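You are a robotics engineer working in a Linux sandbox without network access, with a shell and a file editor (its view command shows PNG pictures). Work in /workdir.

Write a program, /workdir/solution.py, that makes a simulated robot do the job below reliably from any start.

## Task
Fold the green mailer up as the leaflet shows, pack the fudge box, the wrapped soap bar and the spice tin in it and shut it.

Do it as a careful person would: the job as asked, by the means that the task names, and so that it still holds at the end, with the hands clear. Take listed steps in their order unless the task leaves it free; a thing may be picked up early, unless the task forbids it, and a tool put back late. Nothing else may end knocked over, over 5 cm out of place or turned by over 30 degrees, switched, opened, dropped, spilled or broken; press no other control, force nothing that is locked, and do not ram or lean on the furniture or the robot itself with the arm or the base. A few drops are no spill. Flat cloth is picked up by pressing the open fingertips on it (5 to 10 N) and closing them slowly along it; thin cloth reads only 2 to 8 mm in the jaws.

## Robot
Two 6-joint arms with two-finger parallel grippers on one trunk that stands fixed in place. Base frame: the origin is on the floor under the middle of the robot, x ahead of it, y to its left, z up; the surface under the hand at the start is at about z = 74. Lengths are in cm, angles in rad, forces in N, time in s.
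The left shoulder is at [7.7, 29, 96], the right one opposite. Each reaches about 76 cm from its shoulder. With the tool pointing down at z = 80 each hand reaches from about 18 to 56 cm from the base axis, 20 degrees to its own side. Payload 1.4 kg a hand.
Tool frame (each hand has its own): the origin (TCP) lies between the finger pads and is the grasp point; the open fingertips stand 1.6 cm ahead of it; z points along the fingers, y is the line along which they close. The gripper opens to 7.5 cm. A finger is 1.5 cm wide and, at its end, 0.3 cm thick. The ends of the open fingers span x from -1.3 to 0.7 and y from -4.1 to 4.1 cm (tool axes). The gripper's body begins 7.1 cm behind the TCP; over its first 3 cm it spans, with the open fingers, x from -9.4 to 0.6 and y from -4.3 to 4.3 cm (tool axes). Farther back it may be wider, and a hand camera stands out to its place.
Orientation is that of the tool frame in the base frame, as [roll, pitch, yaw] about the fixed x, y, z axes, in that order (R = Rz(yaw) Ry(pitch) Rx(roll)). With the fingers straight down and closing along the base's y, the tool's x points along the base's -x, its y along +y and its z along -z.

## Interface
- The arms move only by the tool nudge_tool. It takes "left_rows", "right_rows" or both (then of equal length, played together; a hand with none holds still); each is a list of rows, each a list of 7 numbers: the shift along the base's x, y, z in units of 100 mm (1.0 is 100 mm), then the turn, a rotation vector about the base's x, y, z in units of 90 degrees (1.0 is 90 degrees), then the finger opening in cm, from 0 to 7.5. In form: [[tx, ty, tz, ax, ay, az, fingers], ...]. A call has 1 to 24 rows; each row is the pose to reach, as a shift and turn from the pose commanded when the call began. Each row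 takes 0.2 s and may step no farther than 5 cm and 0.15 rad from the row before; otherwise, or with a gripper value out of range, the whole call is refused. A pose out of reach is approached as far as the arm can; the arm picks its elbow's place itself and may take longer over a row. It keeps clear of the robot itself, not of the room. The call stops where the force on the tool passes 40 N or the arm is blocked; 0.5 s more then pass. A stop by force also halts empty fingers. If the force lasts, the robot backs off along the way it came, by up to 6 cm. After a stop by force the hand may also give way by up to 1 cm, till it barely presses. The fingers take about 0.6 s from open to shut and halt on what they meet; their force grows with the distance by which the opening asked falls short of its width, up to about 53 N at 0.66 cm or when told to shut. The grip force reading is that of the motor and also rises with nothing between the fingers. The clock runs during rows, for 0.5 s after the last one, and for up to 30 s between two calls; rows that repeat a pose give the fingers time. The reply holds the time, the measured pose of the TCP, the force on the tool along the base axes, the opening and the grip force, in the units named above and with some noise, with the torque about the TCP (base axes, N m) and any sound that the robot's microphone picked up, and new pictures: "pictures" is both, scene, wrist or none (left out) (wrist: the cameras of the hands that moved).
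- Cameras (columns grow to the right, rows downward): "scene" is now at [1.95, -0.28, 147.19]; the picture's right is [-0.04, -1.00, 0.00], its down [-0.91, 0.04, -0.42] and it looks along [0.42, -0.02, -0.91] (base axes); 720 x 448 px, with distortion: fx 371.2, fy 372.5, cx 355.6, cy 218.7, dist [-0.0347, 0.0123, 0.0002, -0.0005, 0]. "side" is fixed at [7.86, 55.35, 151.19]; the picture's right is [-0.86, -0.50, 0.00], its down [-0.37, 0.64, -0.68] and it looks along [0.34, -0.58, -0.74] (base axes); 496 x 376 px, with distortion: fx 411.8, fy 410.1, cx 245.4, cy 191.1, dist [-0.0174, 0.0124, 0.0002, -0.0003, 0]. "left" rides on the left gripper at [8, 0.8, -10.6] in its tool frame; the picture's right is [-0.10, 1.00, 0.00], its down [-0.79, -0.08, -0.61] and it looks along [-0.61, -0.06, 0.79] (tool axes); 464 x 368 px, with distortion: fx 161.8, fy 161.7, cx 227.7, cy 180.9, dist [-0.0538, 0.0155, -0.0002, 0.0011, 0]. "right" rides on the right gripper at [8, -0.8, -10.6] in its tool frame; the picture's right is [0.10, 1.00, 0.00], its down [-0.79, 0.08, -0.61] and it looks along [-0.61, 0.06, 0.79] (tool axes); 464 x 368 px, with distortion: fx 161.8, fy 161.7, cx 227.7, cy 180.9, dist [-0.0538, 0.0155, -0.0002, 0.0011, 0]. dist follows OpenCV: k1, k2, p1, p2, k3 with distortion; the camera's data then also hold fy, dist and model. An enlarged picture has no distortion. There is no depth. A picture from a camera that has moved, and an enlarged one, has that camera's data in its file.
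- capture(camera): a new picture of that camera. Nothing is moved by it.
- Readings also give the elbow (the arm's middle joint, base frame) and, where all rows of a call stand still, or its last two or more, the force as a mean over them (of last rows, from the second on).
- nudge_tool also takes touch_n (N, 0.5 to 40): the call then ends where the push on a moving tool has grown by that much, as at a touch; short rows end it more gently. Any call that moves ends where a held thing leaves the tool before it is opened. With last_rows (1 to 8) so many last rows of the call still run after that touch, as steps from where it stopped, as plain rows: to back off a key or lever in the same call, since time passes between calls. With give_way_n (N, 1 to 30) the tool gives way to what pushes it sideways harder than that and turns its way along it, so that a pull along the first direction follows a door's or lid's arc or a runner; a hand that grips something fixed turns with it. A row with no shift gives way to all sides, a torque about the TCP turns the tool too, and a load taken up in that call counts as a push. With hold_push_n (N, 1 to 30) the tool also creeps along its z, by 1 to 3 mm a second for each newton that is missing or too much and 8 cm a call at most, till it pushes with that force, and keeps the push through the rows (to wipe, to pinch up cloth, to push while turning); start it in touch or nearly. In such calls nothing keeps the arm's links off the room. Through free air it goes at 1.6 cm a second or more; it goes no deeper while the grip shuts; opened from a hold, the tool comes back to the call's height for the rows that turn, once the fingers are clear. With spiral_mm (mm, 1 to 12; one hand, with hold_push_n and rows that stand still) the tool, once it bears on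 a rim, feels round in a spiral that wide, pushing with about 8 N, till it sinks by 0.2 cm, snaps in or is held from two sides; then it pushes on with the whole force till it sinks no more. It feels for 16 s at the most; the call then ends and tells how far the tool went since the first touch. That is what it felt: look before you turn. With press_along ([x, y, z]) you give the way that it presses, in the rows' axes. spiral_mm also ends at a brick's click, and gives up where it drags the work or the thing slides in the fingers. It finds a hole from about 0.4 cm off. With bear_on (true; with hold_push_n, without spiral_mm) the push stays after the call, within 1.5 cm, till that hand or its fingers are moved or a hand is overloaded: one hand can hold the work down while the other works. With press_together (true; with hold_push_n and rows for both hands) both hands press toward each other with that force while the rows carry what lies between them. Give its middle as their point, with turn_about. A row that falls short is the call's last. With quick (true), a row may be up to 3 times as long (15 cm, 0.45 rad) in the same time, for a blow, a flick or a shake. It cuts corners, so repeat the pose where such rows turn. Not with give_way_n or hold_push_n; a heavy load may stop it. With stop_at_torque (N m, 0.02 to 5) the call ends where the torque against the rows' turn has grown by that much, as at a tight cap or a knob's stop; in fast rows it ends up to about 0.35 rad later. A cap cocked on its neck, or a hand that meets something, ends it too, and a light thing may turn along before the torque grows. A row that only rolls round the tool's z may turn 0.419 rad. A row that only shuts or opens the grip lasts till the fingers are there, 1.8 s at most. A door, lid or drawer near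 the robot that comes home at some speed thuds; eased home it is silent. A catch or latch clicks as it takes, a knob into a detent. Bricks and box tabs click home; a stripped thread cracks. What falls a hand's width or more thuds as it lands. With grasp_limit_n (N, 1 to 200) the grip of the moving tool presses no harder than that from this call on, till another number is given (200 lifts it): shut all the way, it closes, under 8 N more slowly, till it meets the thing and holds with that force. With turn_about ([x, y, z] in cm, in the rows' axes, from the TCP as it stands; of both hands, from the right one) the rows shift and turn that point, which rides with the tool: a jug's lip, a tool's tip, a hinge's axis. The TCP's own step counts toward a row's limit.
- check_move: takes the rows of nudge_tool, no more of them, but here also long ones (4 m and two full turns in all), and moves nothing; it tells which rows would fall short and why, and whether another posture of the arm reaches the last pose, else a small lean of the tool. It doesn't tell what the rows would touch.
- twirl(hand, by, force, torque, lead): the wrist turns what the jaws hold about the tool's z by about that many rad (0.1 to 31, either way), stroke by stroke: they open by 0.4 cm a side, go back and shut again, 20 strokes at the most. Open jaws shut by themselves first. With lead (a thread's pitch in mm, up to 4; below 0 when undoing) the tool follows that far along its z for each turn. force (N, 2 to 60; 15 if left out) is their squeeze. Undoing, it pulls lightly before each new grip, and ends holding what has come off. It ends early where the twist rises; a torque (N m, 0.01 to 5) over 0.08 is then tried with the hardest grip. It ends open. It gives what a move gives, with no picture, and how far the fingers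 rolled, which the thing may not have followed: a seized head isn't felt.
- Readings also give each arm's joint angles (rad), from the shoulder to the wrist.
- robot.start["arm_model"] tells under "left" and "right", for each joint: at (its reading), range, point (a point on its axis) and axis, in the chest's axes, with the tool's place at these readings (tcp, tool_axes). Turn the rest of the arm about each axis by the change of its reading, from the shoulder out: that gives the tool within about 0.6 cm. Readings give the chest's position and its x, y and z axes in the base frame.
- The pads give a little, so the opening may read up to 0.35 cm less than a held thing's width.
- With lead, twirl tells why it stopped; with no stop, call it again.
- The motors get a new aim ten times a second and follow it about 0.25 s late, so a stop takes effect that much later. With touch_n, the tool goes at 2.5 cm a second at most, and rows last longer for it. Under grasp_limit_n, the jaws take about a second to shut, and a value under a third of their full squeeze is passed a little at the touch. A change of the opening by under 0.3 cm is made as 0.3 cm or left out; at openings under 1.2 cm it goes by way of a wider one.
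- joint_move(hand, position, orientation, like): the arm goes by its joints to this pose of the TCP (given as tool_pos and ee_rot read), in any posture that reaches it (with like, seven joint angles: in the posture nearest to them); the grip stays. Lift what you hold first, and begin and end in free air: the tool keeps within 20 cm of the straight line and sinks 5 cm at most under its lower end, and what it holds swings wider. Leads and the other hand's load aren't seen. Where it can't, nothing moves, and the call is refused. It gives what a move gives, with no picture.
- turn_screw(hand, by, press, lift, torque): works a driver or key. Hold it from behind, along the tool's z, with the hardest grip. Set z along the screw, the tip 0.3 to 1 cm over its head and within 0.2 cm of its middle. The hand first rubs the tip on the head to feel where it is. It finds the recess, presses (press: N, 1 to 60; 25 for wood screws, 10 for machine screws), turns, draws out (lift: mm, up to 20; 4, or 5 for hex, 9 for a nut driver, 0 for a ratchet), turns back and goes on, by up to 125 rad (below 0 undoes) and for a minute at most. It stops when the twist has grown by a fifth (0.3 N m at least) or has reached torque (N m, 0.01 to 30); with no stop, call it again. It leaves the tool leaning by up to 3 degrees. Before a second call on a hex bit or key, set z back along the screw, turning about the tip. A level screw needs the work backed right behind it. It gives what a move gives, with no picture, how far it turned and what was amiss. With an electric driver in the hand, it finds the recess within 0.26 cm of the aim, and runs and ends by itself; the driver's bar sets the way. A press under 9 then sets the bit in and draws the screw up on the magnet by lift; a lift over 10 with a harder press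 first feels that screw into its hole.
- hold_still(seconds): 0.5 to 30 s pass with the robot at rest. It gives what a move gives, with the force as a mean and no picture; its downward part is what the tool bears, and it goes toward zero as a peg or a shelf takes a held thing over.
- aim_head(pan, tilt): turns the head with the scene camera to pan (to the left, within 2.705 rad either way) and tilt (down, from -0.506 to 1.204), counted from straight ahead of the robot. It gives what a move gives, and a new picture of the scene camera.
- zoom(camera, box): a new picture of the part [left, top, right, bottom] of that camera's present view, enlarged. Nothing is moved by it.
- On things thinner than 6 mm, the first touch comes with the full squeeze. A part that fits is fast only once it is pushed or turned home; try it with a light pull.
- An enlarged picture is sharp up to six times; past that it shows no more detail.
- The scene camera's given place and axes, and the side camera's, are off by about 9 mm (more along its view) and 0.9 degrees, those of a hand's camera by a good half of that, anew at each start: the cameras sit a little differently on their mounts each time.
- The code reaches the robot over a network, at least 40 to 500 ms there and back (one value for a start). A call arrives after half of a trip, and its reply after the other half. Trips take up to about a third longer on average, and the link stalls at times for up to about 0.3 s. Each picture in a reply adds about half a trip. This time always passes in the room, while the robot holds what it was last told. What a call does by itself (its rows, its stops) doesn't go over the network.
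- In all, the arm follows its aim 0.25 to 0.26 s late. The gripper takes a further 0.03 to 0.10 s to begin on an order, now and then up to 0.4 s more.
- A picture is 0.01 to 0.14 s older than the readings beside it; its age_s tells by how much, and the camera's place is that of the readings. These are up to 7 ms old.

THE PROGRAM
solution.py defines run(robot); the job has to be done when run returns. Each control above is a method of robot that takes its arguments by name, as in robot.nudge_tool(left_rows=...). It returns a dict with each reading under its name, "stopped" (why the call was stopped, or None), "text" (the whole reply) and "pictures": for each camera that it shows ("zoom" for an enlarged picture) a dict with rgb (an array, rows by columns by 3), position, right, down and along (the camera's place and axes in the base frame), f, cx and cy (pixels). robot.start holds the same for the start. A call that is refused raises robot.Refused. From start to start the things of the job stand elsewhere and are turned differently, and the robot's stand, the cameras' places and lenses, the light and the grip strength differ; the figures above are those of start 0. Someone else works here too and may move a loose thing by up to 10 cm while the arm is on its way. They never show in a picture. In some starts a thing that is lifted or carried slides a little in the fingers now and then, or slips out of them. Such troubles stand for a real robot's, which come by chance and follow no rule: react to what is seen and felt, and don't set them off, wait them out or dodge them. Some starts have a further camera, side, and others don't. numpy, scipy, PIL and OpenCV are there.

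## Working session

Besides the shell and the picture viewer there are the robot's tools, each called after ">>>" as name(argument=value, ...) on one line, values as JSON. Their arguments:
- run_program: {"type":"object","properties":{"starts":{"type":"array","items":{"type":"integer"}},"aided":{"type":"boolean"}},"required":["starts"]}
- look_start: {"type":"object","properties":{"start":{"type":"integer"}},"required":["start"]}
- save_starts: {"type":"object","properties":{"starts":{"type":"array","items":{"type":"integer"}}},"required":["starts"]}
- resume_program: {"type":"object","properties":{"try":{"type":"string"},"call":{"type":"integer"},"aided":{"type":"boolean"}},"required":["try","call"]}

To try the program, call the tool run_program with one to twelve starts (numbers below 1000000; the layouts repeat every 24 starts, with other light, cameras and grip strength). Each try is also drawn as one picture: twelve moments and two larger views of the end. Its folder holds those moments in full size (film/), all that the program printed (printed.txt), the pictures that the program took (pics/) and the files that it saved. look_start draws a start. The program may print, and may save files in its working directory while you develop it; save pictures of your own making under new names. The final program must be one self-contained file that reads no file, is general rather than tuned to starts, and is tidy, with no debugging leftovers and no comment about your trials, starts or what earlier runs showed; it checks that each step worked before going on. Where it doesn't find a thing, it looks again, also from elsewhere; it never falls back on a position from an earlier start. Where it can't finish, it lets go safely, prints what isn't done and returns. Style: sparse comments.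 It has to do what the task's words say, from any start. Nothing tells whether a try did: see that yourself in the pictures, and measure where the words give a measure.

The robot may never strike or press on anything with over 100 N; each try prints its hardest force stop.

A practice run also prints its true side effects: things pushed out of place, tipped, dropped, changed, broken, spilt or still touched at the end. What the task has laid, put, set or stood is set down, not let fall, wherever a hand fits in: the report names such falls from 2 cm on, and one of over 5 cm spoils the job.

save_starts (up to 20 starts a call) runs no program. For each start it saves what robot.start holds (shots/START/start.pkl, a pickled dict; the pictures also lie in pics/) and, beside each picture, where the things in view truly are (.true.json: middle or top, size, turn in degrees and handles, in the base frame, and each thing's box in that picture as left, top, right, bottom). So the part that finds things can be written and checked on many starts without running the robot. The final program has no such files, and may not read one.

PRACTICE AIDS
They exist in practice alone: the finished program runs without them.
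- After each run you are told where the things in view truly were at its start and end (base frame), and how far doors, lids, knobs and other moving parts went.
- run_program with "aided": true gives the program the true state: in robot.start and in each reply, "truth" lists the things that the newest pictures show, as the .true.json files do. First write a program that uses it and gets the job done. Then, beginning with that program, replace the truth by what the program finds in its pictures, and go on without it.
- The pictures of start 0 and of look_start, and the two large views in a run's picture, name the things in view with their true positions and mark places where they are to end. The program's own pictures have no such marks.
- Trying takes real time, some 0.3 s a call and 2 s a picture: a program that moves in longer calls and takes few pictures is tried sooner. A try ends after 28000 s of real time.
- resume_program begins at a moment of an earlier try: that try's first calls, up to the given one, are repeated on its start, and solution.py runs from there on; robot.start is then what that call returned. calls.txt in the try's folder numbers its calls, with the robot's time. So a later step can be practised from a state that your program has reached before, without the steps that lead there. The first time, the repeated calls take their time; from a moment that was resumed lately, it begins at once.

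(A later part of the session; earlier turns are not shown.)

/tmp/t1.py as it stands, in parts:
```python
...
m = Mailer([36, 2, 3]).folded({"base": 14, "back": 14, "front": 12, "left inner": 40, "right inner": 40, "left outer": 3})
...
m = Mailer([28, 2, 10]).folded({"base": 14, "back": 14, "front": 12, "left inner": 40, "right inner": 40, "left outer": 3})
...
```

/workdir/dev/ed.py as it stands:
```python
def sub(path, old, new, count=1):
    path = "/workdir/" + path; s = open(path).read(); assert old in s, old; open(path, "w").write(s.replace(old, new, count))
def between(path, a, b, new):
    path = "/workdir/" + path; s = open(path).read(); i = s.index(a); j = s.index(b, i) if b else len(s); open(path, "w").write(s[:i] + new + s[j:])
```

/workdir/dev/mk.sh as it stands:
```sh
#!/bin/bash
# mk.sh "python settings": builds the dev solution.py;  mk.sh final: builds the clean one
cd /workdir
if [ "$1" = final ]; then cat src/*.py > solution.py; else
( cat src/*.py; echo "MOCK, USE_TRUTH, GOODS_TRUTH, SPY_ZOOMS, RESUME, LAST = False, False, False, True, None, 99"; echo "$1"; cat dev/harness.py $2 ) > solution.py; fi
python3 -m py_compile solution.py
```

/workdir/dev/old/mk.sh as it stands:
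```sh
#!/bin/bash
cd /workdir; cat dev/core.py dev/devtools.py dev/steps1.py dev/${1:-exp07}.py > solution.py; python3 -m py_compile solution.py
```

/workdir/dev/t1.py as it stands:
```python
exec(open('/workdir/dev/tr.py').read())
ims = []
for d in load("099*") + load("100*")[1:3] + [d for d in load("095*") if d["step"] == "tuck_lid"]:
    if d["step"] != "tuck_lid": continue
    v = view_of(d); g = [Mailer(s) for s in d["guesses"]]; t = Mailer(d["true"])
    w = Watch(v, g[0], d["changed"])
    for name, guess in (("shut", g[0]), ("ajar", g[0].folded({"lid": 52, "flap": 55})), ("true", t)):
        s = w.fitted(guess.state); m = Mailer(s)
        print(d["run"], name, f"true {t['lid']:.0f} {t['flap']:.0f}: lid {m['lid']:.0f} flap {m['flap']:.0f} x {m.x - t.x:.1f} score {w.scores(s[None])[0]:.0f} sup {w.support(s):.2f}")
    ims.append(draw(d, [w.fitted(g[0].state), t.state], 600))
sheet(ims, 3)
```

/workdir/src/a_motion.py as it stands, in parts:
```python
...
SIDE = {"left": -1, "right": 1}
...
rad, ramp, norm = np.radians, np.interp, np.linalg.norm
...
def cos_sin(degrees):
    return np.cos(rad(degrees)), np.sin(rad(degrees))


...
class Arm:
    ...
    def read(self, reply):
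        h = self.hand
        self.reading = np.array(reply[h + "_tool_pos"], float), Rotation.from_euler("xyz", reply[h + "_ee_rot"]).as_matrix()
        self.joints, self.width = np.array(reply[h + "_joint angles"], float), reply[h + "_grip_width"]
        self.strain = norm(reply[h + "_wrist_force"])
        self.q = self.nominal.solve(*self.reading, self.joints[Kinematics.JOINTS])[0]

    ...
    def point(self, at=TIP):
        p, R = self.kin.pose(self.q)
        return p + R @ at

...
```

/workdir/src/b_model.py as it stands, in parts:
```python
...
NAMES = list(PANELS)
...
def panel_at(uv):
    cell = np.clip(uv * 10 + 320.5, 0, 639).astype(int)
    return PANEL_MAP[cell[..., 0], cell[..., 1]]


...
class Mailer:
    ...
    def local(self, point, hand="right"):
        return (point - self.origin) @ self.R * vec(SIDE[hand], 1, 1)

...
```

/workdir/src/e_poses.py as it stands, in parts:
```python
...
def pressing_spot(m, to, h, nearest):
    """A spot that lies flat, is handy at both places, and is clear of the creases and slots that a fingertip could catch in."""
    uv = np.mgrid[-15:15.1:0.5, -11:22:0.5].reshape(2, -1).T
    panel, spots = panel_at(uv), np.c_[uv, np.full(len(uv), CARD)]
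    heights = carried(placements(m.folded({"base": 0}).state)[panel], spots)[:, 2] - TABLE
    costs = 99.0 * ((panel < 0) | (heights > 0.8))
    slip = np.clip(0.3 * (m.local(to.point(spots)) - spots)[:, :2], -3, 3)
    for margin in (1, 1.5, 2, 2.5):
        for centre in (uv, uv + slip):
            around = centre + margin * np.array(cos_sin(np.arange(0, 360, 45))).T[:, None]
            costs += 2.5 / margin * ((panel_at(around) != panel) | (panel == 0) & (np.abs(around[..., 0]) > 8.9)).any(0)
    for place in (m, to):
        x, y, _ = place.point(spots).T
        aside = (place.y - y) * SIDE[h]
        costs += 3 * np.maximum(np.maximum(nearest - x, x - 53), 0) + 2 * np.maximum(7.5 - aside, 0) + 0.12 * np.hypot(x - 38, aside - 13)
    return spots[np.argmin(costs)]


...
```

```bash
cd /workdir; cat > /tmp/e1.py <<'EOF'
exec(open('/workdir/dev/ed.py').read())
between('src/e_poses.py', '''    costs = 99.0 * ((panel < 0)''', '''    return spots[np.argmin(costs)]''', '''    costs = 99.0 * ((panel < 0) | (heights > 0.8)) + 2 * (panel != NAMES.index(h + " outer"))
    travel = (m.local(to.point(spots)) - spots)[:, :2]
    slipped = uv + travel / np.maximum(norm(travel, axis=1, keepdims=True), 3)
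    for margin in (1.5, 2, 2.5):
        around = slipped + margin * np.array(cos_sin(np.arange(0, 360, 45))).T[:, None]
        costs += 4 / margin * ((panel_at(around) != panel) | (panel == 0) & (np.abs(around[..., 0]) > 8.9)).any(0)
    for place in (m, to):
        x, y, _ = place.point(spots).T
        aside = (place.y - y) * SIDE[h]
        costs += 3 * np.maximum(np.maximum(nearest - x, x - 53), 0) + 2 * np.maximum(7.5 - aside, 0) + 0.1 * np.hypot(x - 38, aside - 13)
''')
EOF
python3 /tmp/e1.py; python3 /tmp/t1.py
```

```text
0 (33.4,0.0,1) left outer       [-13.   3.] [36. 13.] [36. 13.] right outer      [13.  3.] [ 37. -13.] [ 36. -13.]
1 (29.1,11.4,-10) left outer       [-13.5   3. ] [34. 24.] [34. 14.] right wing       [10.5 17. ] [44. -2.] [ 48. -10.]
2 (38.6,1.6,5) left outer       [-13.   -0.5] [37. 15.] [38. 13.] right outer      [12.5 -1. ] [ 39. -11.] [ 38. -12.]
3 (43.1,7.7,-52) left outer       [-13.5  -2.5] [52. 18.] [38. 14.] right outer      [12.5  2. ] [34. -2.] [ 42. -12.]
4 (38.7,12.6,-53) left outer       [-13.5  -1.5] [49. 22.] [37. 14.] right outer      [12.   2.5] [31.  3.] [ 41. -12.]
5 (41.2,-2.0,-1) left outer       [-12.5  -2.5] [39. 11.] [38. 12.] right outer      [13. -2.] [ 39. -15.] [ 38. -13.]
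6 (27.9,-6.4,20) left wing        [-11.5  16.5] [39. 10.] [48. 12.] right outer      [14.  3.] [ 36. -19.] [ 34. -14.]
7 (36.7,-3.6,37) left outer       [-12.5   2. ] [31.  8.] [39. 12.] right outer      [13.  1.] [ 45. -13.] [ 38. -13.]
8 (45.6,3.9,16) left outer       [-13.  -2.] [40. 16.] [38. 13.] right outer      [13. -2.] [47. -9.] [ 38. -13.]
9 (45.4,0.8,-5) left outer       [-13.  -2.] [45. 14.] [38. 13.] right outer      [13. -2.] [ 42. -12.] [ 38. -13.]
10 (35.6,1.8,29) left outer       [-13.    2.5] [31. 14.] [38. 13.] right outer      [13.  2.] [44. -9.] [ 38. -13.]
11 (44.0,4.7,-0) left outer       [-13.5  -2.5] [42. 18.] [38. 14.] right outer      [12.5 -2.5] [42. -8.] [ 38. -12.]
12 (45.8,5.5,-30) left outer       [-13.5  -2.5] [50. 18.] [38. 14.] right outer      [12.5 -1.5] [38. -5.] [ 38. -12.]
13 (32.8,-8.3,-33) left outer       [-12.5   3. ] [42.  1.] [36. 12.] right back ear   [13.   8.5] [ 33. -24.] [ 41. -13.]
14 (30.3,-6.5,-31) left outer       [-12.5   4. ] [40.  2.] [35. 12.] right back ear   [13.   8.5] [ 31. -22.] [ 40. -13.]
15 (47.5,-6.0,-32) left outer       [-13.  -2.] [53.  6.] [38. 13.] right outer      [13. -2.] [ 39. -16.] [ 38. -13.]
16 (45.8,3.7,-16) left outer       [-13.  -2.] [47. 17.] [38. 13.] right outer      [12.  -2.5] [40. -7.] [ 38. -12.]
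17 (28.8,-5.1,8) left back ear    [-11.5   8. ] [35.  7.] [39. 12.] right outer      [13.5  3. ] [ 34. -18.] [ 34. -14.]
18 (40.0,-7.0,24) left outer       [-12.5   2. ] [37.  5.] [42. 12.] right outer      [13.5 -3. ] [ 43. -21.] [ 37. -14.]
19 (32.7,-4.0,-49) left outer       [-13.   1.] [43.  4.] [34. 13.] back             [7.5 9. ] [ 33. -16.] [42. -7.]
20 (41.6,-8.1,34) left outer       [-12.5   2. ] [36.  3.] [42. 12.] right outer      [13.5 -3. ] [ 47. -21.] [ 37. -14.]
21 (41.5,-2,32) left outer       [-13.  -2.] [33.  8.] [38. 13.] right outer      [13. -2.] [ 47. -14.] [ 38. -13.]
22 (45.5,-0.6,-4) left outer       [-13.  -2.] [44. 13.] [38. 13.] right outer      [13. -2.] [ 43. -13.] [ 38. -13.]
23 (34.2,-9.8,-17) left outer       [-12.5   2.5] [40.  1.] [37. 12.] right outer      [13.5  3. ] [ 33. -24.] [ 37. -14.]
[array([-13. ,   4. ,   0.3]), array([12.5,  4. ,  0.3])]
[array([-8. ,  7. ,  0.3]), array([12. ,  2.5,  0.3])]
```

```bash
cd /workdir; cat > /tmp/e1.py <<'EOF'
exec(open('/workdir/dev/ed.py').read())
sub('src/e_poses.py', '''+ 2 * (panel != NAMES.index(h + " outer"))''', '''+ 0.2 * norm(uv - (13 * SIDE[h], 0), axis=1)''')
EOF
python3 /tmp/e1.py; python3 /tmp/t1.py | cut -c1-140; python3 dev/mock.py 15 3 12 2>&1 | grep -v "arms gap"
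```

```text
0 (33.4,0.0,1) left outer       [-13.   0.] [33. 13.] [33. 13.] right outer      [13.  0.] [ 34. -13.] [ 33. -13.]
1 (29.1,11.4,-10) left outer       [-13.5   3. ] [34. 24.] [34. 14.] right back ear   [12.  8.] [35. -2.] [ 39. -12.]
2 (38.6,1.6,5) left outer       [-13.   0.] [37. 15.] [39. 13.] right outer      [12.5 -0.5] [ 39. -11.] [ 38. -12.]
3 (43.1,7.7,-52) left outer       [-13.5  -1.5] [53. 17.] [38. 14.] right outer      [13.  0.] [33. -0.] [ 40. -13.]
4 (38.7,12.6,-53) left outer       [-13.5  -0.5] [49. 21.] [38. 14.] right outer      [12.   2.5] [31.  3.] [ 41. -12.]
5 (41.2,-2.0,-1) left outer       [-12.5  -1. ] [40. 11.] [39. 12.] right outer      [13.  0.] [ 41. -15.] [ 40. -13.]
6 (27.9,-6.4,20) left back ear    [-12.5   7.5] [31.  8.] [38. 12.] right outer      [13.5  1.5] [ 34. -19.] [ 32. -14.]
7 (36.7,-3.6,37) left outer       [-12.5   2. ] [31.  8.] [39. 12.] right outer      [13.  0.] [ 45. -14.] [ 37. -13.]
8 (45.6,3.9,16) left outer       [-13.   0.] [42. 16.] [40. 13.] right outer      [13.  0.] [49. -9.] [ 40. -13.]
9 (45.4,0.8,-5) left outer       [-13.   0.] [47. 14.] [40. 13.] right outer      [13.  0.] [ 44. -12.] [ 40. -13.]
10 (35.6,1.8,29) left outer       [-13.    1.5] [31. 14.] [37. 13.] right outer      [13.  0.] [ 42. -10.] [ 36. -13.]
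11 (44.0,4.7,-0) left outer       [-13.5  -1. ] [43. 18.] [39. 14.] right outer      [12.5 -1. ] [43. -8.] [ 39. -12.]
12 (45.8,5.5,-30) left outer       [-13.   0.] [52. 17.] [40. 13.] right outer      [12.5 -0.5] [39. -5.] [ 40. -12.]
13 (32.8,-8.3,-33) left outer       [-12.5   0. ] [40.  2.] [33. 12.] right back ear   [13.   8.5] [ 33. -24.] [ 41. -13.]
14 (30.3,-6.5,-31) left outer       [-12.5   0.5] [37.  4.] [32. 12.] right back ear   [13.   8.5] [ 31. -22.] [ 40. -13.]
15 (47.5,-6.0,-32) left outer       [-13.  -2.] [53.  6.] [38. 13.] right outer      [13.  -0.5] [ 40. -17.] [ 40. -13.]
16 (45.8,3.7,-16) left outer       [-13.   0.] [49. 16.] [40. 13.] right outer      [12. -1.] [42. -8.] [ 39. -12.]
17 (28.8,-5.1,8) left back ear    [-11.5   8. ] [35.  7.] [39. 12.] right outer      [13.5  3. ] [ 34. -18.] [ 34. -14.]
18 (40.0,-7.0,24) left outer       [-12.5   0. ] [35.  4.] [40. 12.] right outer      [13.5 -1. ] [ 45. -20.] [ 39. -14.]
19 (32.7,-4.0,-49) left outer       [-13.   0.] [43.  5.] [33. 13.] back             [7.5 8.5] [ 33. -15.] [41. -7.]
20 (41.6,-8.1,34) left outer       [-12.5   0. ] [35.  2.] [40. 12.] right outer      [13.5 -1. ] [ 48. -20.] [ 39. -14.]
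21 (41.5,-2,32) left outer       [-13.   0.] [35.  9.] [40. 13.] right outer      [13.  0.] [ 48. -13.] [ 40. -13.]
22 (45.5,-0.6,-4) left outer       [-13.   0.] [46. 12.] [40. 13.] right outer      [13.  0.] [ 45. -14.] [ 40. -13.]
23 (34.2,-9.8,-17) left outer       [-12.5   0. ] [38.  2.] [34. 12.] right outer      [13.5  1.5] [ 32. -23.] [ 36. -14.]
[array([-13. ,   0. ,   0.3]), array([13. ,  0. ,  0.3])]
[array([-8. ,  7. ,  0.3]), array([12. ,  2.5,  0.3])]
layout 15
FINISHED
steps 1 2 3 4 5 6 7 8 9 11 13 14 15 16 18 19 20 21 t 897
   11 roll_side: right keepout 0.0
   13 roll_side: right keepout 0.0
   cpu 26
layout 3
FINISHED
steps 1 2 3 4 5 6 7 8 9 11 13 14 15 16 18 19 20 21 t 895
   11 roll_side: right keepout 0.0
   13 roll_side: right keepout 0.0
   cpu 25
layout 12
FINISHED
steps 1 2 3 4 5 6 7 8 9 11 13 14 15 16 18 19 20 21 t 888
   11 roll_side: right keepout 0.0
   13 roll_side: right keepout 0.0
   cpu 23
```

```bash
cd /workdir; dev/mk.sh ""
```

```text
(no output)
```

>>> run_program(starts=[456,458,459,461,463,464,466,469,471,472,474,479], aided=true)

```text
start 456: the program ran to its end; ended at 1088 s after 543 calls; force stops 0; side effects: none; picture: runs/126_start456/film.png
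truly, at the start (base frame, cm): green mailer middle [34.6, 8.0, 74.1], turned -55.0 degrees; fudge box middle [31.2, -31.0, 75.0], turned -99.0 degrees; green mailer inside top [34.9, 8.2, 74.3], turned -55.0 degrees; wrapped soap bar middle [42.9, -33.5, 75.0], turned -107.0 degrees; spice tin middle [35.7, 29.9, 75.0], turned -105.0 degrees; green mailer right front ear middle [34.5, -6.8, 74.1], turned to -0.0 degrees (shut 90.0, open 0.0); green mailer right wall top middle [44.0, -5.3, 74.1], turned to 0.0 degrees (shut 90.0, open 0.0); green mailer right outer wall middle [42.1, -2.6, 74.1], turned to -0.0 degrees (shut 90.0, open 0.0); green mailer right inner wall middle [45.9, -8.1, 74.1], turned to 0.0 degrees (shut 90.0, open 0.0); green mailer front wall middle [27.5, 3.0, 74.1], turned to 0.0 degrees (shut 90.0, open 0.0); green mailer left front ear middle [20.7, 12.8, 74.1], turned to -0.0 degrees (shut 90.0, open 0.0); green mailer left outer wall middle [27.2, 18.5, 74.1], turned to -0.0 degrees (shut 90.0, open 0.0); green mailer left wall top middle [25.2, 21.3, 74.1], turned to 0.0 degrees (shut 90.0, open 0.0); green mailer left inner wall middle [23.3, 24.0, 74.1], turned to 0.0 degrees (shut 90.0, open 0.0); green mailer left back ear middle [34.7, 22.7, 74.1], turned to 0.0 degrees (shut 90.0, open 0.0); green mailer back wall middle [41.7, 13.0, 74.1], turned to -0.0 degrees (shut 90.0, open 0.0)
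truly, at the end (base frame, cm): green mailer middle [41.4, 0.0, 74.1], turned -84.0 degrees; fudge box middle [41.6, -5.3, 75.3], turned -173.0 degrees; green mailer inside top [41.8, 0.0, 74.3], turned -84.0 degrees; wrapped soap bar middle [40.9, 5.2, 75.3], turned -172.0 degrees; spice tin middle [41.0, 0.0, 75.3], turned 169.0 degrees; green mailer left wall top middle [40.4, 9.5, 80.2], turned to 92.8 degrees (shut 90.0, open 0.0); green mailer right wall top middle [42.4, -9.5, 80.2], turned to 92.8 degrees (shut 90.0, open 0.0); green mailer right front ear middle [39.2, -9.8, 77.1], turned to 89.5 degrees (shut 90.0, open 0.0); green mailer left front ear middle [37.2, 9.1, 77.1], turned to 89.5 degrees (shut 90.0, open 0.0); green mailer left outer wall middle [40.3, 9.8, 77.2], turned to 89.6 degrees (shut 90.0, open 0.0); green mailer right outer wall middle [42.4, -9.8, 77.2], turned to 89.6 degrees (shut 90.0, open 0.0); green mailer left inner wall middle [40.4, 9.1, 77.2], turned to 86.5 degrees (shut 90.0, open 0.0); green mailer left lid wing middle [40.5, 8.7, 77.8], turned to 89.0 degrees (shut 90.0, open 0.0); green mailer right inner wall middle [42.3, -9.1, 77.2], turned to 86.6 degrees (shut 90.0, open 0.0); green mailer right lid wing middle [42.3, -8.7, 77.8], turned to 89.0 degrees (shut 90.0, open 0.0); green mailer left back ear middle [43.5, 9.8, 77.0], turned to 89.5 degrees (shut 90.0, open 0.0)
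truly, parts that move: green mailer right front ear turns from 90 (shut) to 0 (open) degrees: -0 at the start, -47.2 to 172 on the way, 89.5 at the end; green mailer right wall top turns from 90 (shut) to 0 (open) degrees: 0 at the start, -2 to 95 on the way, 92.8 at the end; green mailer right outer wall turns from 90 (shut) to 0 (open) degrees: -0 at the start, -4.7 to 96.7 on the way, 89.6 at the end; green mailer right inner wall turns from 90 (shut) to 0 (open) degrees: 0 at the start, 0 to 137.4 on the way, 86.6 at the end; green mailer front wall turns from 90 (shut) to 0 (open) degrees: 0 at the start, 0 to 152.6 on the way, 89.2 at the end; green mailer left front ear turns from 90 (shut) to 0 (open) degrees: -0 at the start, -47.2 to 172 on the way, 89.5 at the end; green mailer left outer wall turns from 90 (shut) to 0 (open) degrees: -0 at the start, -6.3 to 91.9 on the way, 89.6 at the end; green mailer left wall top turns from 90 (shut) to 0 (open) degrees: 0 at the start, -2.4 to 95 on the way, 92.8 at the end
FINISHED
steps 1 2 3 4 5 6 7 8 9 11 12 13 14 15 16 18 19 20 21 t 1088

start 458: the program ran to its end; ended at 1156 s after 574 calls; force stops 1, the hardest at 41 N; side effects: none; picture: runs/126_start458/film.png
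truly, at the start (base frame, cm): green mailer middle [38.6, 1.6, 74.1], turned -86.0 degrees; fudge box middle [34.6, -25.5, 75.0], turned -60.0 degrees; green mailer inside top [39.0, 1.6, 74.3], turned -86.0 degrees; wrapped soap bar middle [48.0, -25.0, 75.0], turned -90.0 degrees; spice tin middle [44.6, 35.1, 75.0], turned -100.0 degrees; green mailer left front ear middle [29.2, 12.9, 74.1], turned to -0.0 degrees (shut 90.0, open 0.0); green mailer left outer wall middle [37.6, 14.4, 74.1], turned to -0.0 degrees (shut 90.0, open 0.0); green mailer left wall top middle [37.4, 17.8, 74.1], turned to 0.0 degrees (shut 90.0, open 0.0); green mailer left inner wall middle [37.1, 21.1, 74.1], turned to 0.0 degrees (shut 90.0, open 0.0); green mailer front wall middle [30.0, 0.9, 74.1], turned to 0.0 degrees (shut 90.0, open 0.0); green mailer right front ear middle [31.0, -11.0, 74.1], turned to -0.0 degrees (shut 90.0, open 0.0); green mailer left back ear middle [46.3, 14.2, 74.1], turned to 0.0 degrees (shut 90.0, open 0.0); green mailer right wall top middle [39.8, -14.7, 74.1], turned to 0.0 degrees (shut 90.0, open 0.0); green mailer right outer wall middle [39.6, -11.3, 74.1], turned to -0.0 degrees (shut 90.0, open 0.0); green mailer right inner wall middle [40.1, -18.0, 74.1], turned to 0.0 degrees (shut 90.0, open 0.0); green mailer back wall middle [47.3, 2.2, 74.1], turned to -0.0 degrees (shut 90.0, open 0.0)
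truly, at the end (base frame, cm): green mailer middle [40.1, -0.4, 74.1], turned -93.0 degrees; fudge box middle [40.1, -5.7, 75.3], turned -4.0 degrees; green mailer inside top [40.5, -0.4, 74.3], turned -93.0 degrees; wrapped soap bar middle [40.3, 4.6, 75.3], turned -179.0 degrees; spice tin middle [40.4, -0.3, 75.3], turned 165.0 degrees; green mailer right wall top middle [39.6, -9.9, 80.2], turned to 92.7 degrees (shut 90.0, open 0.0); green mailer right front ear middle [36.4, -9.7, 77.1], turned to 89.5 degrees (shut 90.0, open 0.0); green mailer left wall top middle [40.5, 9.1, 80.2], turned to 92.5 degrees (shut 90.0, open 0.0); green mailer right outer wall middle [39.6, -10.2, 77.2], turned to 89.6 degrees (shut 90.0, open 0.0); green mailer left front ear middle [37.4, 9.3, 77.1], turned to 89.5 degrees (shut 90.0, open 0.0); green mailer right inner wall middle [39.6, -9.5, 77.2], turned to 86.6 degrees (shut 90.0, open 0.0); green mailer right lid wing middle [39.7, -9.1, 77.8], turned to 89.0 degrees (shut 90.0, open 0.0); green mailer left outer wall middle [40.6, 9.5, 77.2], turned to 89.6 degrees (shut 90.0, open 0.0); green mailer right back ear middle [42.7, -10.0, 77.0], turned to 89.5 degrees (shut 90.0, open 0.0); green mailer left inner wall middle [40.5, 8.7, 77.2], turned to 86.8 degrees (shut 90.0, open 0.0); green mailer left lid wing middle [40.6, 8.3, 77.8], turned to 89.0 degrees (shut 90.0, open 0.0)
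truly, parts that move: green mailer left front ear turns from 90 (shut) to 0 (open) degrees: -0 at the start, -72.8 to 172 on the way, 89.5 at the end; green mailer left outer wall turns from 90 (shut) to 0 (open) degrees: -0 at the start, -7.3 to 92.3 on the way, 89.6 at the end; green mailer left wall top turns from 90 (shut) to 0 (open) degrees: 0 at the start, -1.9 to 94.3 on the way, 92.5 at the end; green mailer left inner wall turns from 90 (shut) to 0 (open) degrees: 0 at the start, 0 to 138.2 on the way, 86.8 at the end; green mailer front wall turns from 90 (shut) to 0 (open) degrees: 0 at the start, 0 to 160.1 on the way, 89.2 at the end; green mailer right front ear turns from 90 (shut) to 0 (open) degrees: -0 at the start, -72.8 to 172 on the way, 89.5 at the end; green mailer left back ear turns from 90 (shut) to 0 (open) degrees: 0 at the start, -13.5 to 162.3 on the way, 89.5 at the end; green mailer right wall top turns from 90 (shut) to 0 (open) degrees: 0 at the start, -1.7 to 95 on the way, 92.7 at the end
roll_side was stopped: stopped in row 5 (left hand): the force on the tool passed its limit at 41 N (the readings are from after the stop); the commanded pose i
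FINISHED
steps 1 2 2 3 4 5 6 7 8 9 11 12 13 13 14 15 16 18 19 20 21 t 1156

start 459: the program ran to its end; ended at 1086 s after 537 calls; force stops 0; side effects: none; picture: runs/126_start459/film.png
truly, at the start (base frame, cm): green mailer middle [43.2, 7.7, 74.1], turned -143.0 degrees; fudge box middle [34.5, -30.1, 75.0], turned -93.0 degrees; green mailer inside top [43.5, 7.3, 74.3], turned -143.0 degrees; wrapped soap bar middle [48.0, -29.6, 75.0], turned -69.0 degrees; spice tin middle [43.6, 34.1, 75.0], turned -87.0 degrees; green mailer front wall middle [38.0, 14.6, 74.1], turned to 0.0 degrees (shut 90.0, open 0.0); green mailer left front ear middle [47.6, 21.7, 74.1], turned to -0.0 degrees (shut 90.0, open 0.0); green mailer right front ear middle [28.5, 7.3, 74.1], turned to -0.0 degrees (shut 90.0, open 0.0); green mailer left outer wall middle [53.5, 15.4, 74.1], turned to -0.0 degrees (shut 90.0, open 0.0); green mailer right outer wall middle [33.0, -0.1, 74.1], turned to -0.0 degrees (shut 90.0, open 0.0); green mailer left wall top middle [56.2, 17.5, 74.1], turned to 0.0 degrees (shut 90.0, open 0.0); green mailer right wall top middle [30.3, -2.2, 74.1], turned to 0.0 degrees (shut 90.0, open 0.0); green mailer back wall middle [48.5, 0.7, 74.1], turned to -0.0 degrees (shut 90.0, open 0.0); green mailer left inner wall middle [58.9, 19.5, 74.1], turned to 0.0 degrees (shut 90.0, open 0.0); green mailer right inner wall middle [27.6, -4.2, 74.1], turned to 0.0 degrees (shut 90.0, open 0.0); green mailer left back ear middle [58.0, 8.1, 74.1], turned to 0.0 degrees (shut 90.0, open 0.0)
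truly, at the end (base frame, cm): green mailer middle [40.1, -0.5, 74.1], turned -88.0 degrees; fudge box middle [40.3, -6.0, 75.3], turned -178.0 degrees; green mailer inside top [40.5, -0.5, 74.3], turned -88.0 degrees; wrapped soap bar middle [39.0, 4.0, 75.3], turned 12.0 degrees; spice tin middle [39.6, -0.9, 75.3], turned -169.0 degrees; green mailer right wall top middle [40.4, -10.0, 80.2], turned to 92.3 degrees (shut 90.0, open 0.0); green mailer right front ear middle [37.2, -10.1, 77.1], turned to 89.5 degrees (shut 90.0, open 0.0); green mailer left wall top middle [39.7, 9.0, 80.2], turned to 92.3 degrees (shut 90.0, open 0.0); green mailer right outer wall middle [40.4, -10.3, 77.2], turned to 89.6 degrees (shut 90.0, open 0.0); green mailer right lid wing middle [40.1, -9.2, 78.6], turned to 88.8 degrees (shut 90.0, open 0.0); green mailer left front ear middle [36.5, 8.9, 77.1], turned to 89.5 degrees (shut 90.0, open 0.0); green mailer right inner wall middle [40.4, -9.6, 77.2], turned to 87.0 degrees (shut 90.0, open 0.0); green mailer left outer wall middle [39.7, 9.4, 77.2], turned to 89.6 degrees (shut 90.0, open 0.0); green mailer left lid wing middle [39.5, 8.2, 78.6], turned to 88.8 degrees (shut 90.0, open 0.0); green mailer left inner wall middle [39.7, 8.6, 77.2], turned to 87.1 degrees (shut 90.0, open 0.0); green mailer right back ear middle [43.5, -9.9, 77.0], turned to 89.5 degrees (shut 90.0, open 0.0)
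truly, parts that move: green mailer front wall turns from 90 (shut) to 0 (open) degrees: 0 at the start, 0 to 160.8 on the way, 89.1 at the end; green mailer left front ear turns from 90 (shut) to 0 (open) degrees: -0 at the start, -76.7 to 172 on the way, 89.5 at the end; green mailer right front ear turns from 90 (shut) to 0 (open) degrees: -0 at the start, -76.7 to 172 on the way, 89.5 at the end; green mailer left outer wall turns from 90 (shut) to 0 (open) degrees: -0 at the start, -6.6 to 91.1 on the way, 89.6 at the end; green mailer right outer wall turns from 90 (shut) to 0 (open) degrees: -0 at the start, -7.7 to 95.2 on the way, 89.6 at the end; green mailer left wall top turns from 90 (shut) to 0 (open) degrees: 0 at the start, -1.6 to 94.9 on the way, 92.3 at the end; green mailer right wall top turns from 90 (shut) to 0 (open) degrees: 0 at the start, -1.8 to 95 on the way, 92.3 at the end; green mailer back wall turns from 90 (shut) to 0 (open) degrees: -0 at the start, -0 to 147.7 on the way, 91.3 at the end
pack was stopped: stopped in row 1 (left hand): the held thing left the tool; the commanded pose is now the measured one
FINISHED
steps 1 2 3 4 5 6 7 8 9 11 12 13 14 15 16 16 18 19 20 20 21 t 1086

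start 461: the program ran to its end; ended at 1020 s after 519 calls; force stops 0; side effects: none; picture: runs/126_start461/film.png
truly, at the start (base frame, cm): green mailer middle [46.4, -3.9, 74.1], turned -71.0 degrees; fudge box middle [41.4, -41.9, 75.0], turned -70.0 degrees; green mailer inside top [46.7, -3.7, 74.3], turned -71.0 degrees; wrapped soap bar middle [53.0, -41.6, 75.0], turned -89.0 degrees; spice tin middle [50.2, 20.1, 75.0], turned -77.0 degrees; green mailer left inner wall middle [40.0, 14.7, 74.1], turned to 0.0 degrees (shut 90.0, open 0.0); green mailer left wall top middle [41.1, 11.5, 74.1], turned to 0.0 degrees (shut 90.0, open 0.0); green mailer left outer wall middle [42.2, 8.3, 74.1], turned to -0.0 degrees (shut 90.0, open 0.0); green mailer left front ear middle [34.4, 4.7, 74.1], turned to -0.0 degrees (shut 90.0, open 0.0); green mailer left back ear middle [50.6, 10.3, 74.1], turned to 0.0 degrees (shut 90.0, open 0.0)
truly, at the end (base frame, cm): green mailer middle [42.4, -0.3, 74.1], turned -92.0 degrees; fudge box middle [41.9, -5.5, 75.3], turned -2.0 degrees; green mailer inside top [42.8, -0.3, 74.3], turned -92.0 degrees; wrapped soap bar middle [41.4, 4.8, 75.3], turned 1.0 degrees; spice tin middle [42.1, 0.0, 75.3], turned -67.0 degrees; green mailer right wall top middle [42.1, -9.8, 80.2], turned to 92.5 degrees (shut 90.0, open 0.0); green mailer right front ear middle [38.9, -9.7, 77.1], turned to 89.5 degrees (shut 90.0, open 0.0); green mailer right outer wall middle [42.0, -10.1, 77.2], turned to 89.6 degrees (shut 90.0, open 0.0); green mailer left wall top middle [42.7, 9.2, 80.2], turned to 92.2 degrees (shut 90.0, open 0.0); green mailer left front ear middle [39.5, 9.3, 77.1], turned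 to 89.5 degrees (shut 90.0, open 0.0); green mailer right inner wall middle [42.1, -9.4, 77.2], turned to 86.8 degrees (shut 90.0, open 0.0); green mailer right lid wing middle [42.1, -9.0, 77.8], turned to 89.0 degrees (shut 90.0, open 0.0); green mailer left outer wall middle [42.7, 9.6, 77.2], turned to 89.6 degrees (shut 90.0, open 0.0); green mailer right back ear middle [45.1, -9.9, 77.0], turned to 89.5 degrees (shut 90.0, open 0.0); green mailer left inner wall middle [42.7, 8.8, 77.2], turned to 87.2 degrees (shut 90.0, open 0.0); green mailer left lid wing middle [42.8, 8.4, 77.8], turned to 89.0 degrees (shut 90.0, open 0.0)
truly, parts that move: green mailer left inner wall turns from 90 (shut) to 0 (open) degrees: 0 at the start, -0.1 to 136.2 on the way, 87.2 at the end; green mailer left wall top turns from 90 (shut) to 0 (open) degrees: 0 at the start, -1.6 to 94.6 on the way, 92.2 at the end; green mailer left outer wall turns from 90 (shut) to 0 (open) degrees: -0 at the start, -2.6 to 98.9 on the way, 89.6 at the end; green mailer left front ear turns from 90 (shut) to 0 (open) degrees: -0 at the start, -77.3 to 172 on the way, 89.5 at the end; green mailer left back ear turns from 90 (shut) to 0 (open) degrees: 0 at the start, -22.8 to 159.2 on the way, 89.5 at the end; green mailer right front ear turns from 90 (shut) to 0 (open) degrees: -0 at the start, -77.3 to 172 on the way, 89.5 at the end; green mailer right inner wall turns from 90 (shut) to 0 (open) degrees: 0 at the start, 0 to 136.3 on the way, 86.8 at the end; green mailer right wall top turns from 90 (shut) to 0 (open) degrees: 0 at the start, -1.6 to 94.6 on the way, 92.5 at the end
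FINISHED
steps 1 2 3 4 5 6 7 8 9 11 12 13 14 15 16 18 19 20 21 t 1020

start 463: the program ran to its end; ended at 1039 s after 533 calls; force stops 0; side effects: none; picture: runs/126_start463/film.png
truly, at the start (base frame, cm): green mailer middle [36.7, -3.3, 74.1], turned -53.0 degrees; fudge box middle [35.0, -34.4, 75.0], turned -104.0 degrees; green mailer inside top [37.0, -3.1, 74.3], turned -53.0 degrees; wrapped soap bar middle [49.4, -33.0, 75.0], turned -94.0 degrees; spice tin middle [44.8, 30.7, 75.0], turned -104.0 degrees; green mailer left outer wall middle [28.9, 7.0, 74.1], turned to -0.0 degrees (shut 90.0, open 0.0); green mailer left front ear middle [22.6, 1.2, 74.1], turned to -0.0 degrees (shut 90.0, open 0.0); green mailer left wall top middle [26.9, 9.7, 74.1], turned to 0.0 degrees (shut 90.0, open 0.0); green mailer left inner wall middle [24.9, 12.4, 74.1], turned to 0.0 degrees (shut 90.0, open 0.0); green mailer front wall middle [29.7, -8.5, 74.1], turned to 0.0 degrees (shut 90.0, open 0.0); green mailer left back ear middle [36.3, 11.4, 74.1], turned to 0.0 degrees (shut 90.0, open 0.0); green mailer right front ear middle [37.0, -18.1, 74.1], turned to -0.0 degrees (shut 90.0, open 0.0); green mailer back wall middle [43.6, 1.9, 74.1], turned to -0.0 degrees (shut 90.0, open 0.0); green mailer right outer wall middle [44.4, -13.7, 74.1], turned to -0.0 degrees (shut 90.0, open 0.0); green mailer right wall top middle [46.4, -16.4, 74.1], turned to 0.0 degrees (shut 90.0, open 0.0); green mailer left lid wing middle [44.0, 15.8, 74.1], turned to 0.0 degrees (shut 90.0, open 0.0)
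truly, at the end (base frame, cm): green mailer middle [41.0, -1.5, 74.1], turned -90.0 degrees; fudge box middle [40.6, -7.2, 75.3], turned -179.0 degrees; green mailer inside top [41.4, -1.5, 74.3], turned -90.0 degrees; wrapped soap bar middle [40.5, 3.4, 75.3], turned 5.0 degrees; spice tin middle [40.7, -1.6, 75.3], turned 171.0 degrees; green mailer right wall top middle [41.0, -11.0, 80.2], turned to 92.3 degrees (shut 90.0, open 0.0); green mailer right front ear middle [37.8, -11.0, 77.1], turned to 89.5 degrees (shut 90.0, open 0.0); green mailer right outer wall middle [41.0, -11.4, 77.2], turned to 89.6 degrees (shut 90.0, open 0.0); green mailer right inner wall middle [41.0, -10.6, 77.2], turned to 87.1 degrees (shut 90.0, open 0.0); green mailer right lid wing middle [41.1, -10.2, 77.8], turned to 89.0 degrees (shut 90.0, open 0.0); green mailer left wall top middle [41.0, 8.0, 80.2], turned to 92.2 degrees (shut 90.0, open 0.0); green mailer right back ear middle [44.1, -11.0, 77.0], turned to 89.5 degrees (shut 90.0, open 0.0); green mailer left front ear middle [37.8, 8.0, 77.1], turned to 89.5 degrees (shut 90.0, open 0.0); green mailer left outer wall middle [41.0, 8.3, 77.2], turned to 89.6 degrees (shut 90.0, open 0.0); green mailer left inner wall middle [41.0, 7.6, 77.2], turned to 87.1 degrees (shut 90.0, open 0.0); green mailer left lid wing middle [41.0, 7.2, 77.8], turned to 89.0 degrees (shut 90.0, open 0.0)
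truly, parts that move: green mailer left outer wall turns from 90 (shut) to 0 (open) degrees: -0 at the start, -5.1 to 90.9 on the way, 89.6 at the end; green mailer left front ear turns from 90 (shut) to 0 (open) degrees: -0 at the start, -77.6 to 172 on the way, 89.5 at the end; green mailer left wall top turns from 90 (shut) to 0 (open) degrees: 0 at the start, -2 to 94.3 on the way, 92.2 at the end; green mailer left inner wall turns from 90 (shut) to 0 (open) degrees: 0 at the start, -0.1 to 133.7 on the way, 87.1 at the end; green mailer front wall turns from 90 (shut) to 0 (open) degrees: 0 at the start, 0 to 161.1 on the way, 89.2 at the end; green mailer left back ear turns from 90 (shut) to 0 (open) degrees: 0 at the start, -23.4 to 158.4 on the way, 89.5 at the end; green mailer right front ear turns from 90 (shut) to 0 (open) degrees: -0 at the start, -77.6 to 172 on the way, 89.5 at the end; green mailer back wall turns from 90 (shut) to 0 (open) degrees: -0 at the start, -0 to 147.7 on the way, 91.2 at the end
pack was stopped: stopped in row 16 (right hand): the held thing left the tool; the commanded pose is now the measured one
FINISHED
steps 1 2 3 4 5 6 7 8 9 11 12 13 14 14 15 16 18 19 20 21 t 1039

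start 464: the program ran to its end; ended at 1034 s after 528 calls; force stops 0; side effects: none; picture: runs/126_start464/film.png
truly, at the start (base frame, cm): green mailer middle [45.7, 4.0, 74.1], turned -74.0 degrees; fudge box middle [42.5, -40.5, 75.0], turned -93.0 degrees; green mailer inside top [46.1, 4.1, 74.3], turned -74.0 degrees; wrapped soap bar middle [51.9, -34.2, 75.0], turned -93.0 degrees; spice tin middle [51.0, 26.5, 75.0], turned -72.0 degrees; green mailer right front ear middle [40.7, -9.9, 74.1], turned to -0.0 degrees (shut 90.0, open 0.0); green mailer front wall middle [37.3, 1.6, 74.1], turned to 0.0 degrees (shut 90.0, open 0.0); green mailer left inner wall middle [40.3, 22.9, 74.1], turned to 0.0 degrees (shut 90.0, open 0.0); green mailer right wall top middle [50.1, -11.7, 74.1], turned to 0.0 degrees (shut 90.0, open 0.0); green mailer right outer wall middle [49.2, -8.4, 74.1], turned to -0.0 degrees (shut 90.0, open 0.0); green mailer right inner wall middle [51.0, -14.9, 74.1], turned to 0.0 degrees (shut 90.0, open 0.0); green mailer left wall top middle [41.2, 19.7, 74.1], turned to 0.0 degrees (shut 90.0, open 0.0); green mailer left outer wall middle [42.2, 16.4, 74.1], turned to -0.0 degrees (shut 90.0, open 0.0); green mailer left back ear middle [50.7, 17.9, 74.1], turned to 0.0 degrees (shut 90.0, open 0.0); green mailer left front ear middle [34.2, 13.2, 74.1], turned to -0.0 degrees (shut 90.0, open 0.0); green mailer right back ear middle [57.2, -5.2, 74.1], turned to 0.0 degrees (shut 90.0, open 0.0)
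truly, at the end (base frame, cm): green mailer middle [41.5, -1.1, 74.1], turned -93.0 degrees; fudge box middle [40.7, -6.6, 75.3], turned -2.0 degrees; green mailer inside top [41.9, -1.1, 74.3], turned -93.0 degrees; wrapped soap bar middle [42.0, 3.9, 75.3], turned 0.0 degrees; spice tin middle [41.3, -0.9, 75.3], turned -169.0 degrees; green mailer right wall top middle [41.0, -10.6, 80.2], turned to 92.6 degrees (shut 90.0, open 0.0); green mailer right front ear middle [37.9, -10.4, 77.1], turned to 89.5 degrees (shut 90.0, open 0.0); green mailer right outer wall middle [41.0, -10.9, 77.2], turned to 89.6 degrees (shut 90.0, open 0.0); green mailer right inner wall middle [41.1, -10.2, 77.2], turned to 86.7 degrees (shut 90.0, open 0.0); green mailer right lid wing middle [41.1, -9.8, 77.8], turned to 89.0 degrees (shut 90.0, open 0.0); green mailer left wall top middle [41.9, 8.4, 80.2], turned to 92.5 degrees (shut 90.0, open 0.0); green mailer right back ear middle [44.1, -10.7, 77.0], turned to 89.5 degrees (shut 90.0, open 0.0); green mailer left front ear middle [38.7, 8.6, 77.1], turned to 89.5 degrees (shut 90.0, open 0.0); green mailer left outer wall middle [41.9, 8.8, 77.2], turned to 89.6 degrees (shut 90.0, open 0.0); green mailer left inner wall middle [41.9, 8.1, 77.2], turned to 86.8 degrees (shut 90.0, open 0.0); green mailer left lid wing middle [41.9, 7.7, 77.8], turned to 89.0 degrees (shut 90.0, open 0.0)
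truly, parts that move: green mailer right front ear turns from 90 (shut) to 0 (open) degrees: -0 at the start, -76.7 to 172 on the way, 89.5 at the end; green mailer front wall turns from 90 (shut) to 0 (open) degrees: 0 at the start, 0 to 160.9 on the way, 89.3 at the end; green mailer left inner wall turns from 90 (shut) to 0 (open) degrees: 0 at the start, 0 to 139.5 on the way, 86.8 at the end; green mailer right wall top turns from 90 (shut) to 0 (open) degrees: 0 at the start, -1.8 to 94.5 on the way, 92.6 at the end; green mailer right outer wall turns from 90 (shut) to 0 (open) degrees: -0 at the start, -0.2 to 91.4 on the way, 89.6 at the end; green mailer right inner wall turns from 90 (shut) to 0 (open) degrees: 0 at the start, -0.1 to 136.3 on the way, 86.7 at the end; green mailer left wall top turns from 90 (shut) to 0 (open) degrees: 0 at the start, -1.7 to 95 on the way, 92.5 at the end; green mailer left outer wall turns from 90 (shut) to 0 (open) degrees: -0 at the start, -0.8 to 99.7 on the way, 89.6 at the end
pack was stopped: stopped in row 2 (right hand): the held thing left the tool; the commanded pose is now the measured one
FINISHED
steps 1 2 3 4 5 6 7 8 9 11 12 13 14 14 15 16 18 19 20 21 t 1034

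start 466: the program ran to its end; ended at 1038 s after 514 calls; force stops 0; side effects: none; picture: runs/126_start466/film.png
truly, at the start (base frame, cm): green mailer middle [35.8, 1.8, 74.1], turned -62.0 degrees; fudge box middle [32.9, -40.1, 75.0], turned -110.0 degrees; green mailer inside top [36.1, 2.0, 74.3], turned -62.0 degrees; wrapped soap bar middle [44.3, -35.9, 75.0], turned -74.0 degrees; spice tin middle [38.5, 26.8, 75.0], turned -77.0 degrees; green mailer left front ear middle [22.6, 8.3, 74.1], turned to -0.0 degrees (shut 90.0, open 0.0); green mailer left outer wall middle [29.7, 13.1, 74.1], turned to -0.0 degrees (shut 90.0, open 0.0); green mailer front wall middle [28.2, -2.3, 74.1], turned to 0.0 degrees (shut 90.0, open 0.0); green mailer left wall top middle [28.0, 16.1, 74.1], turned to 0.0 degrees (shut 90.0, open 0.0); green mailer left inner wall middle [26.5, 19.0, 74.1], turned to 0.0 degrees (shut 90.0, open 0.0); green mailer left back ear middle [37.6, 16.4, 74.1], turned to 0.0 degrees (shut 90.0, open 0.0); green mailer back wall middle [43.5, 5.9, 74.1], turned to -0.0 degrees (shut 90.0, open 0.0); green mailer right front ear middle [34.0, -12.8, 74.1], turned to -0.0 degrees (shut 90.0, open 0.0); green mailer right outer wall middle [41.9, -9.6, 74.1], turned to -0.0 degrees (shut 90.0, open 0.0); green mailer left lid wing middle [45.8, 19.7, 74.1], turned to 0.0 degrees (shut 90.0, open 0.0); green mailer right inner wall middle [45.1, -15.5, 74.1], turned to 0.0 degrees (shut 90.0, open 0.0)
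truly, at the end (base frame, cm): green mailer middle [41.7, -2.6, 74.1], turned -87.0 degrees; fudge box middle [42.1, -8.2, 75.3], turned 4.0 degrees; green mailer inside top [42.1, -2.6, 74.3], turned -87.0 degrees; wrapped soap bar middle [41.6, 2.3, 75.3], turned 8.0 degrees; spice tin middle [41.6, -2.9, 75.3], turned -170.0 degrees; green mailer right wall top middle [42.2, -12.1, 80.2], turned to 92.1 degrees (shut 90.0, open 0.0); green mailer right front ear middle [39.1, -12.3, 77.1], turned to 89.5 degrees (shut 90.0, open 0.0); green mailer right outer wall middle [42.3, -12.5, 77.2], turned to 89.6 degrees (shut 90.0, open 0.0); green mailer right inner wall middle [42.2, -11.7, 77.2], turned to 87.2 degrees (shut 90.0, open 0.0); green mailer right lid wing middle [42.2, -11.3, 77.8], turned to 89.0 degrees (shut 90.0, open 0.0); green mailer right back ear middle [45.3, -11.9, 77.0], turned to 89.5 degrees (shut 90.0, open 0.0); green mailer left wall top middle [41.1, 6.9, 80.2], turned to 92.5 degrees (shut 90.0, open 0.0); green mailer left front ear middle [37.9, 6.7, 77.1], turned to 89.5 degrees (shut 90.0, open 0.0); green mailer left outer wall middle [41.1, 7.2, 77.2], turned to 89.6 degrees (shut 90.0, open 0.0); green mailer left inner wall middle [41.1, 6.5, 77.2], turned to 86.8 degrees (shut 90.0, open 0.0); green mailer left lid wing middle [41.2, 6.1, 77.8], turned to 89.0 degrees (shut 90.0, open 0.0)
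truly, parts that move: green mailer left front ear turns from 90 (shut) to 0 (open) degrees: -0 at the start, -77.3 to 172 on the way, 89.5 at the end; green mailer left outer wall turns from 90 (shut) to 0 (open) degrees: -0 at the start, -7.1 to 91.9 on the way, 89.6 at the end; green mailer front wall turns from 90 (shut) to 0 (open) degrees: 0 at the start, 0 to 161 on the way, 89.2 at the end; green mailer left wall top turns from 90 (shut) to 0 (open) degrees: 0 at the start, -1.9 to 95 on the way, 92.5 at the end; green mailer left inner wall turns from 90 (shut) to 0 (open) degrees: 0 at the start, -0.1 to 135.2 on the way, 86.8 at the end; green mailer left back ear turns from 90 (shut) to 0 (open) degrees: 0 at the start, -22.7 to 160.9 on the way, 89.5 at the end; green mailer back wall turns from 90 (shut) to 0 (open) degrees: -0 at the start, -0 to 147.4 on the way, 91.2 at the end; green mailer right front ear turns from 90 (shut) to 0 (open) degrees: -0 at the start, -77.3 to 172 on the way, 89.5 at the end
FINISHED
steps 1 2 3 4 5 6 7 8 9 11 12 13 14 15 16 18 19 20 21 t 1038

start 469: the program ran to its end; ended at 1378 s after 585 calls; force stops 0; side effects: none; picture: runs/126_start469/film.png
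truly, at the start (base frame, cm): green mailer middle [32.8, -8.1, 74.1], turned -122.0 degrees; fudge box middle [32.2, -38.2, 75.0], turned -89.0 degrees; green mailer inside top [33.2, -8.3, 74.3], turned -122.0 degrees; wrapped soap bar middle [42.1, -38.5, 75.0], turned -102.0 degrees; spice tin middle [40.3, 24.0, 75.0], turned -83.0 degrees; green mailer left front ear middle [32.0, 6.6, 74.1], turned to -0.0 degrees (shut 90.0, open 0.0); green mailer right back ear middle [33.7, -22.8, 74.1], turned to 0.0 degrees (shut 90.0, open 0.0); green mailer front wall middle [25.5, -3.5, 74.1], turned to 0.0 degrees (shut 90.0, open 0.0); green mailer right lid wing middle [41.6, -26.6, 74.1], turned to 0.0 degrees (shut 90.0, open 0.0); green mailer left outer wall middle [39.7, 2.8, 74.1], turned to -0.0 degrees (shut 90.0, open 0.0); green mailer right inner wall middle [22.3, -24.7, 74.1], turned to 0.0 degrees (shut 90.0, open 0.0); green mailer right wall top middle [24.1, -21.9, 74.1], turned to 0.0 degrees (shut 90.0, open 0.0); green mailer right outer wall middle [25.9, -19.0, 74.1], turned to -0.0 degrees (shut 90.0, open 0.0); green mailer left wall top middle [41.5, 5.7, 74.1], turned to 0.0 degrees (shut 90.0, open 0.0); green mailer left inner wall middle [43.3, 8.5, 74.1], turned to 0.0 degrees (shut 90.0, open 0.0); green mailer back wall middle [40.2, -12.8, 74.1], turned to -0.0 degrees (shut 90.0, open 0.0)
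truly, at the end (base frame, cm): green mailer middle [41.0, -0.3, 74.1], turned -87.0 degrees; fudge box middle [40.7, -5.7, 75.3], turned 6.0 degrees; green mailer inside top [41.4, -0.3, 74.3], turned -87.0 degrees; wrapped soap bar middle [40.5, 4.6, 75.3], turned -171.0 degrees; spice tin middle [40.7, -0.3, 75.3], turned -176.0 degrees; green mailer right wall top middle [41.4, -9.8, 80.2], turned to 92.0 degrees (shut 90.0, open 0.0); green mailer left wall top middle [40.6, 9.2, 80.2], turned to 92.3 degrees (shut 90.0, open 0.0); green mailer right front ear middle [38.2, -9.9, 77.1], turned to 89.5 degrees (shut 90.0, open 0.0); green mailer left front ear middle [37.4, 9.1, 77.1], turned to 89.5 degrees (shut 90.0, open 0.0); green mailer right outer wall middle [41.4, -10.1, 77.2], turned to 89.6 degrees (shut 90.0, open 0.0); green mailer left outer wall middle [40.5, 9.6, 77.2], turned to 89.6 degrees (shut 90.0, open 0.0); green mailer right inner wall middle [41.4, -9.4, 77.2], turned to 87.3 degrees (shut 90.0, open 0.0); green mailer right lid wing middle [41.4, -9.0, 77.8], turned to 89.0 degrees (shut 90.0, open 0.0); green mailer left inner wall middle [40.6, 8.8, 77.2], turned to 87.0 degrees (shut 90.0, open 0.0); green mailer left lid wing middle [40.6, 8.5, 77.8], turned to 89.0 degrees (shut 90.0, open 0.0); green mailer right back ear middle [44.5, -9.6, 77.0], turned to 89.5 degrees (shut 90.0, open 0.0)
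truly, parts that move: green mailer left front ear turns from 90 (shut) to 0 (open) degrees: -0 at the start, -78 to 172 on the way, 89.5 at the end; green mailer right back ear turns from 90 (shut) to 0 (open) degrees: 0 at the start, -23 to 161.7 on the way, 89.5 at the end; green mailer front wall turns from 90 (shut) to 0 (open) degrees: 0 at the start, 0 to 161.2 on the way, 89.1 at the end; green mailer right lid wing turns from 90 (shut) to 0 (open) degrees: 0 at the start, -1.4 to 139.3 on the way, 89 at the end; green mailer left outer wall turns from 90 (shut) to 0 (open) degrees: -0 at the start, -6.7 to 92 on the way, 89.6 at the end; green mailer right inner wall turns from 90 (shut) to 0 (open) degrees: 0 at the start, 0 to 137.3 on the way, 87.3 at the end; green mailer right wall top turns from 90 (shut) to 0 (open) degrees: 0 at the start, -1.7 to 95 on the way, 92 at the end; green mailer right outer wall turns from 90 (shut) to 0 (open) degrees: -0 at the start, -4.5 to 99.9 on the way, 89.6 at the end
pack was stopped: stopped in row 1 (right hand): the held thing left the tool; the commanded pose is now the measured one
pack was stopped: stopped in row 12 (right hand): the held thing left the tool; the commanded pose is now the measured one
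pack was stopped: the good isn't in the fingers
FINISHED
steps 1 2 3 4 5 6 7 8 9 11 12 13 14 14 14 14 14 15 16 18 19 20 21 t 1378

start 471: the program ran to its end; ended at 1138 s after 520 calls; force stops 0; side effects: none; picture: runs/126_start471/film.png
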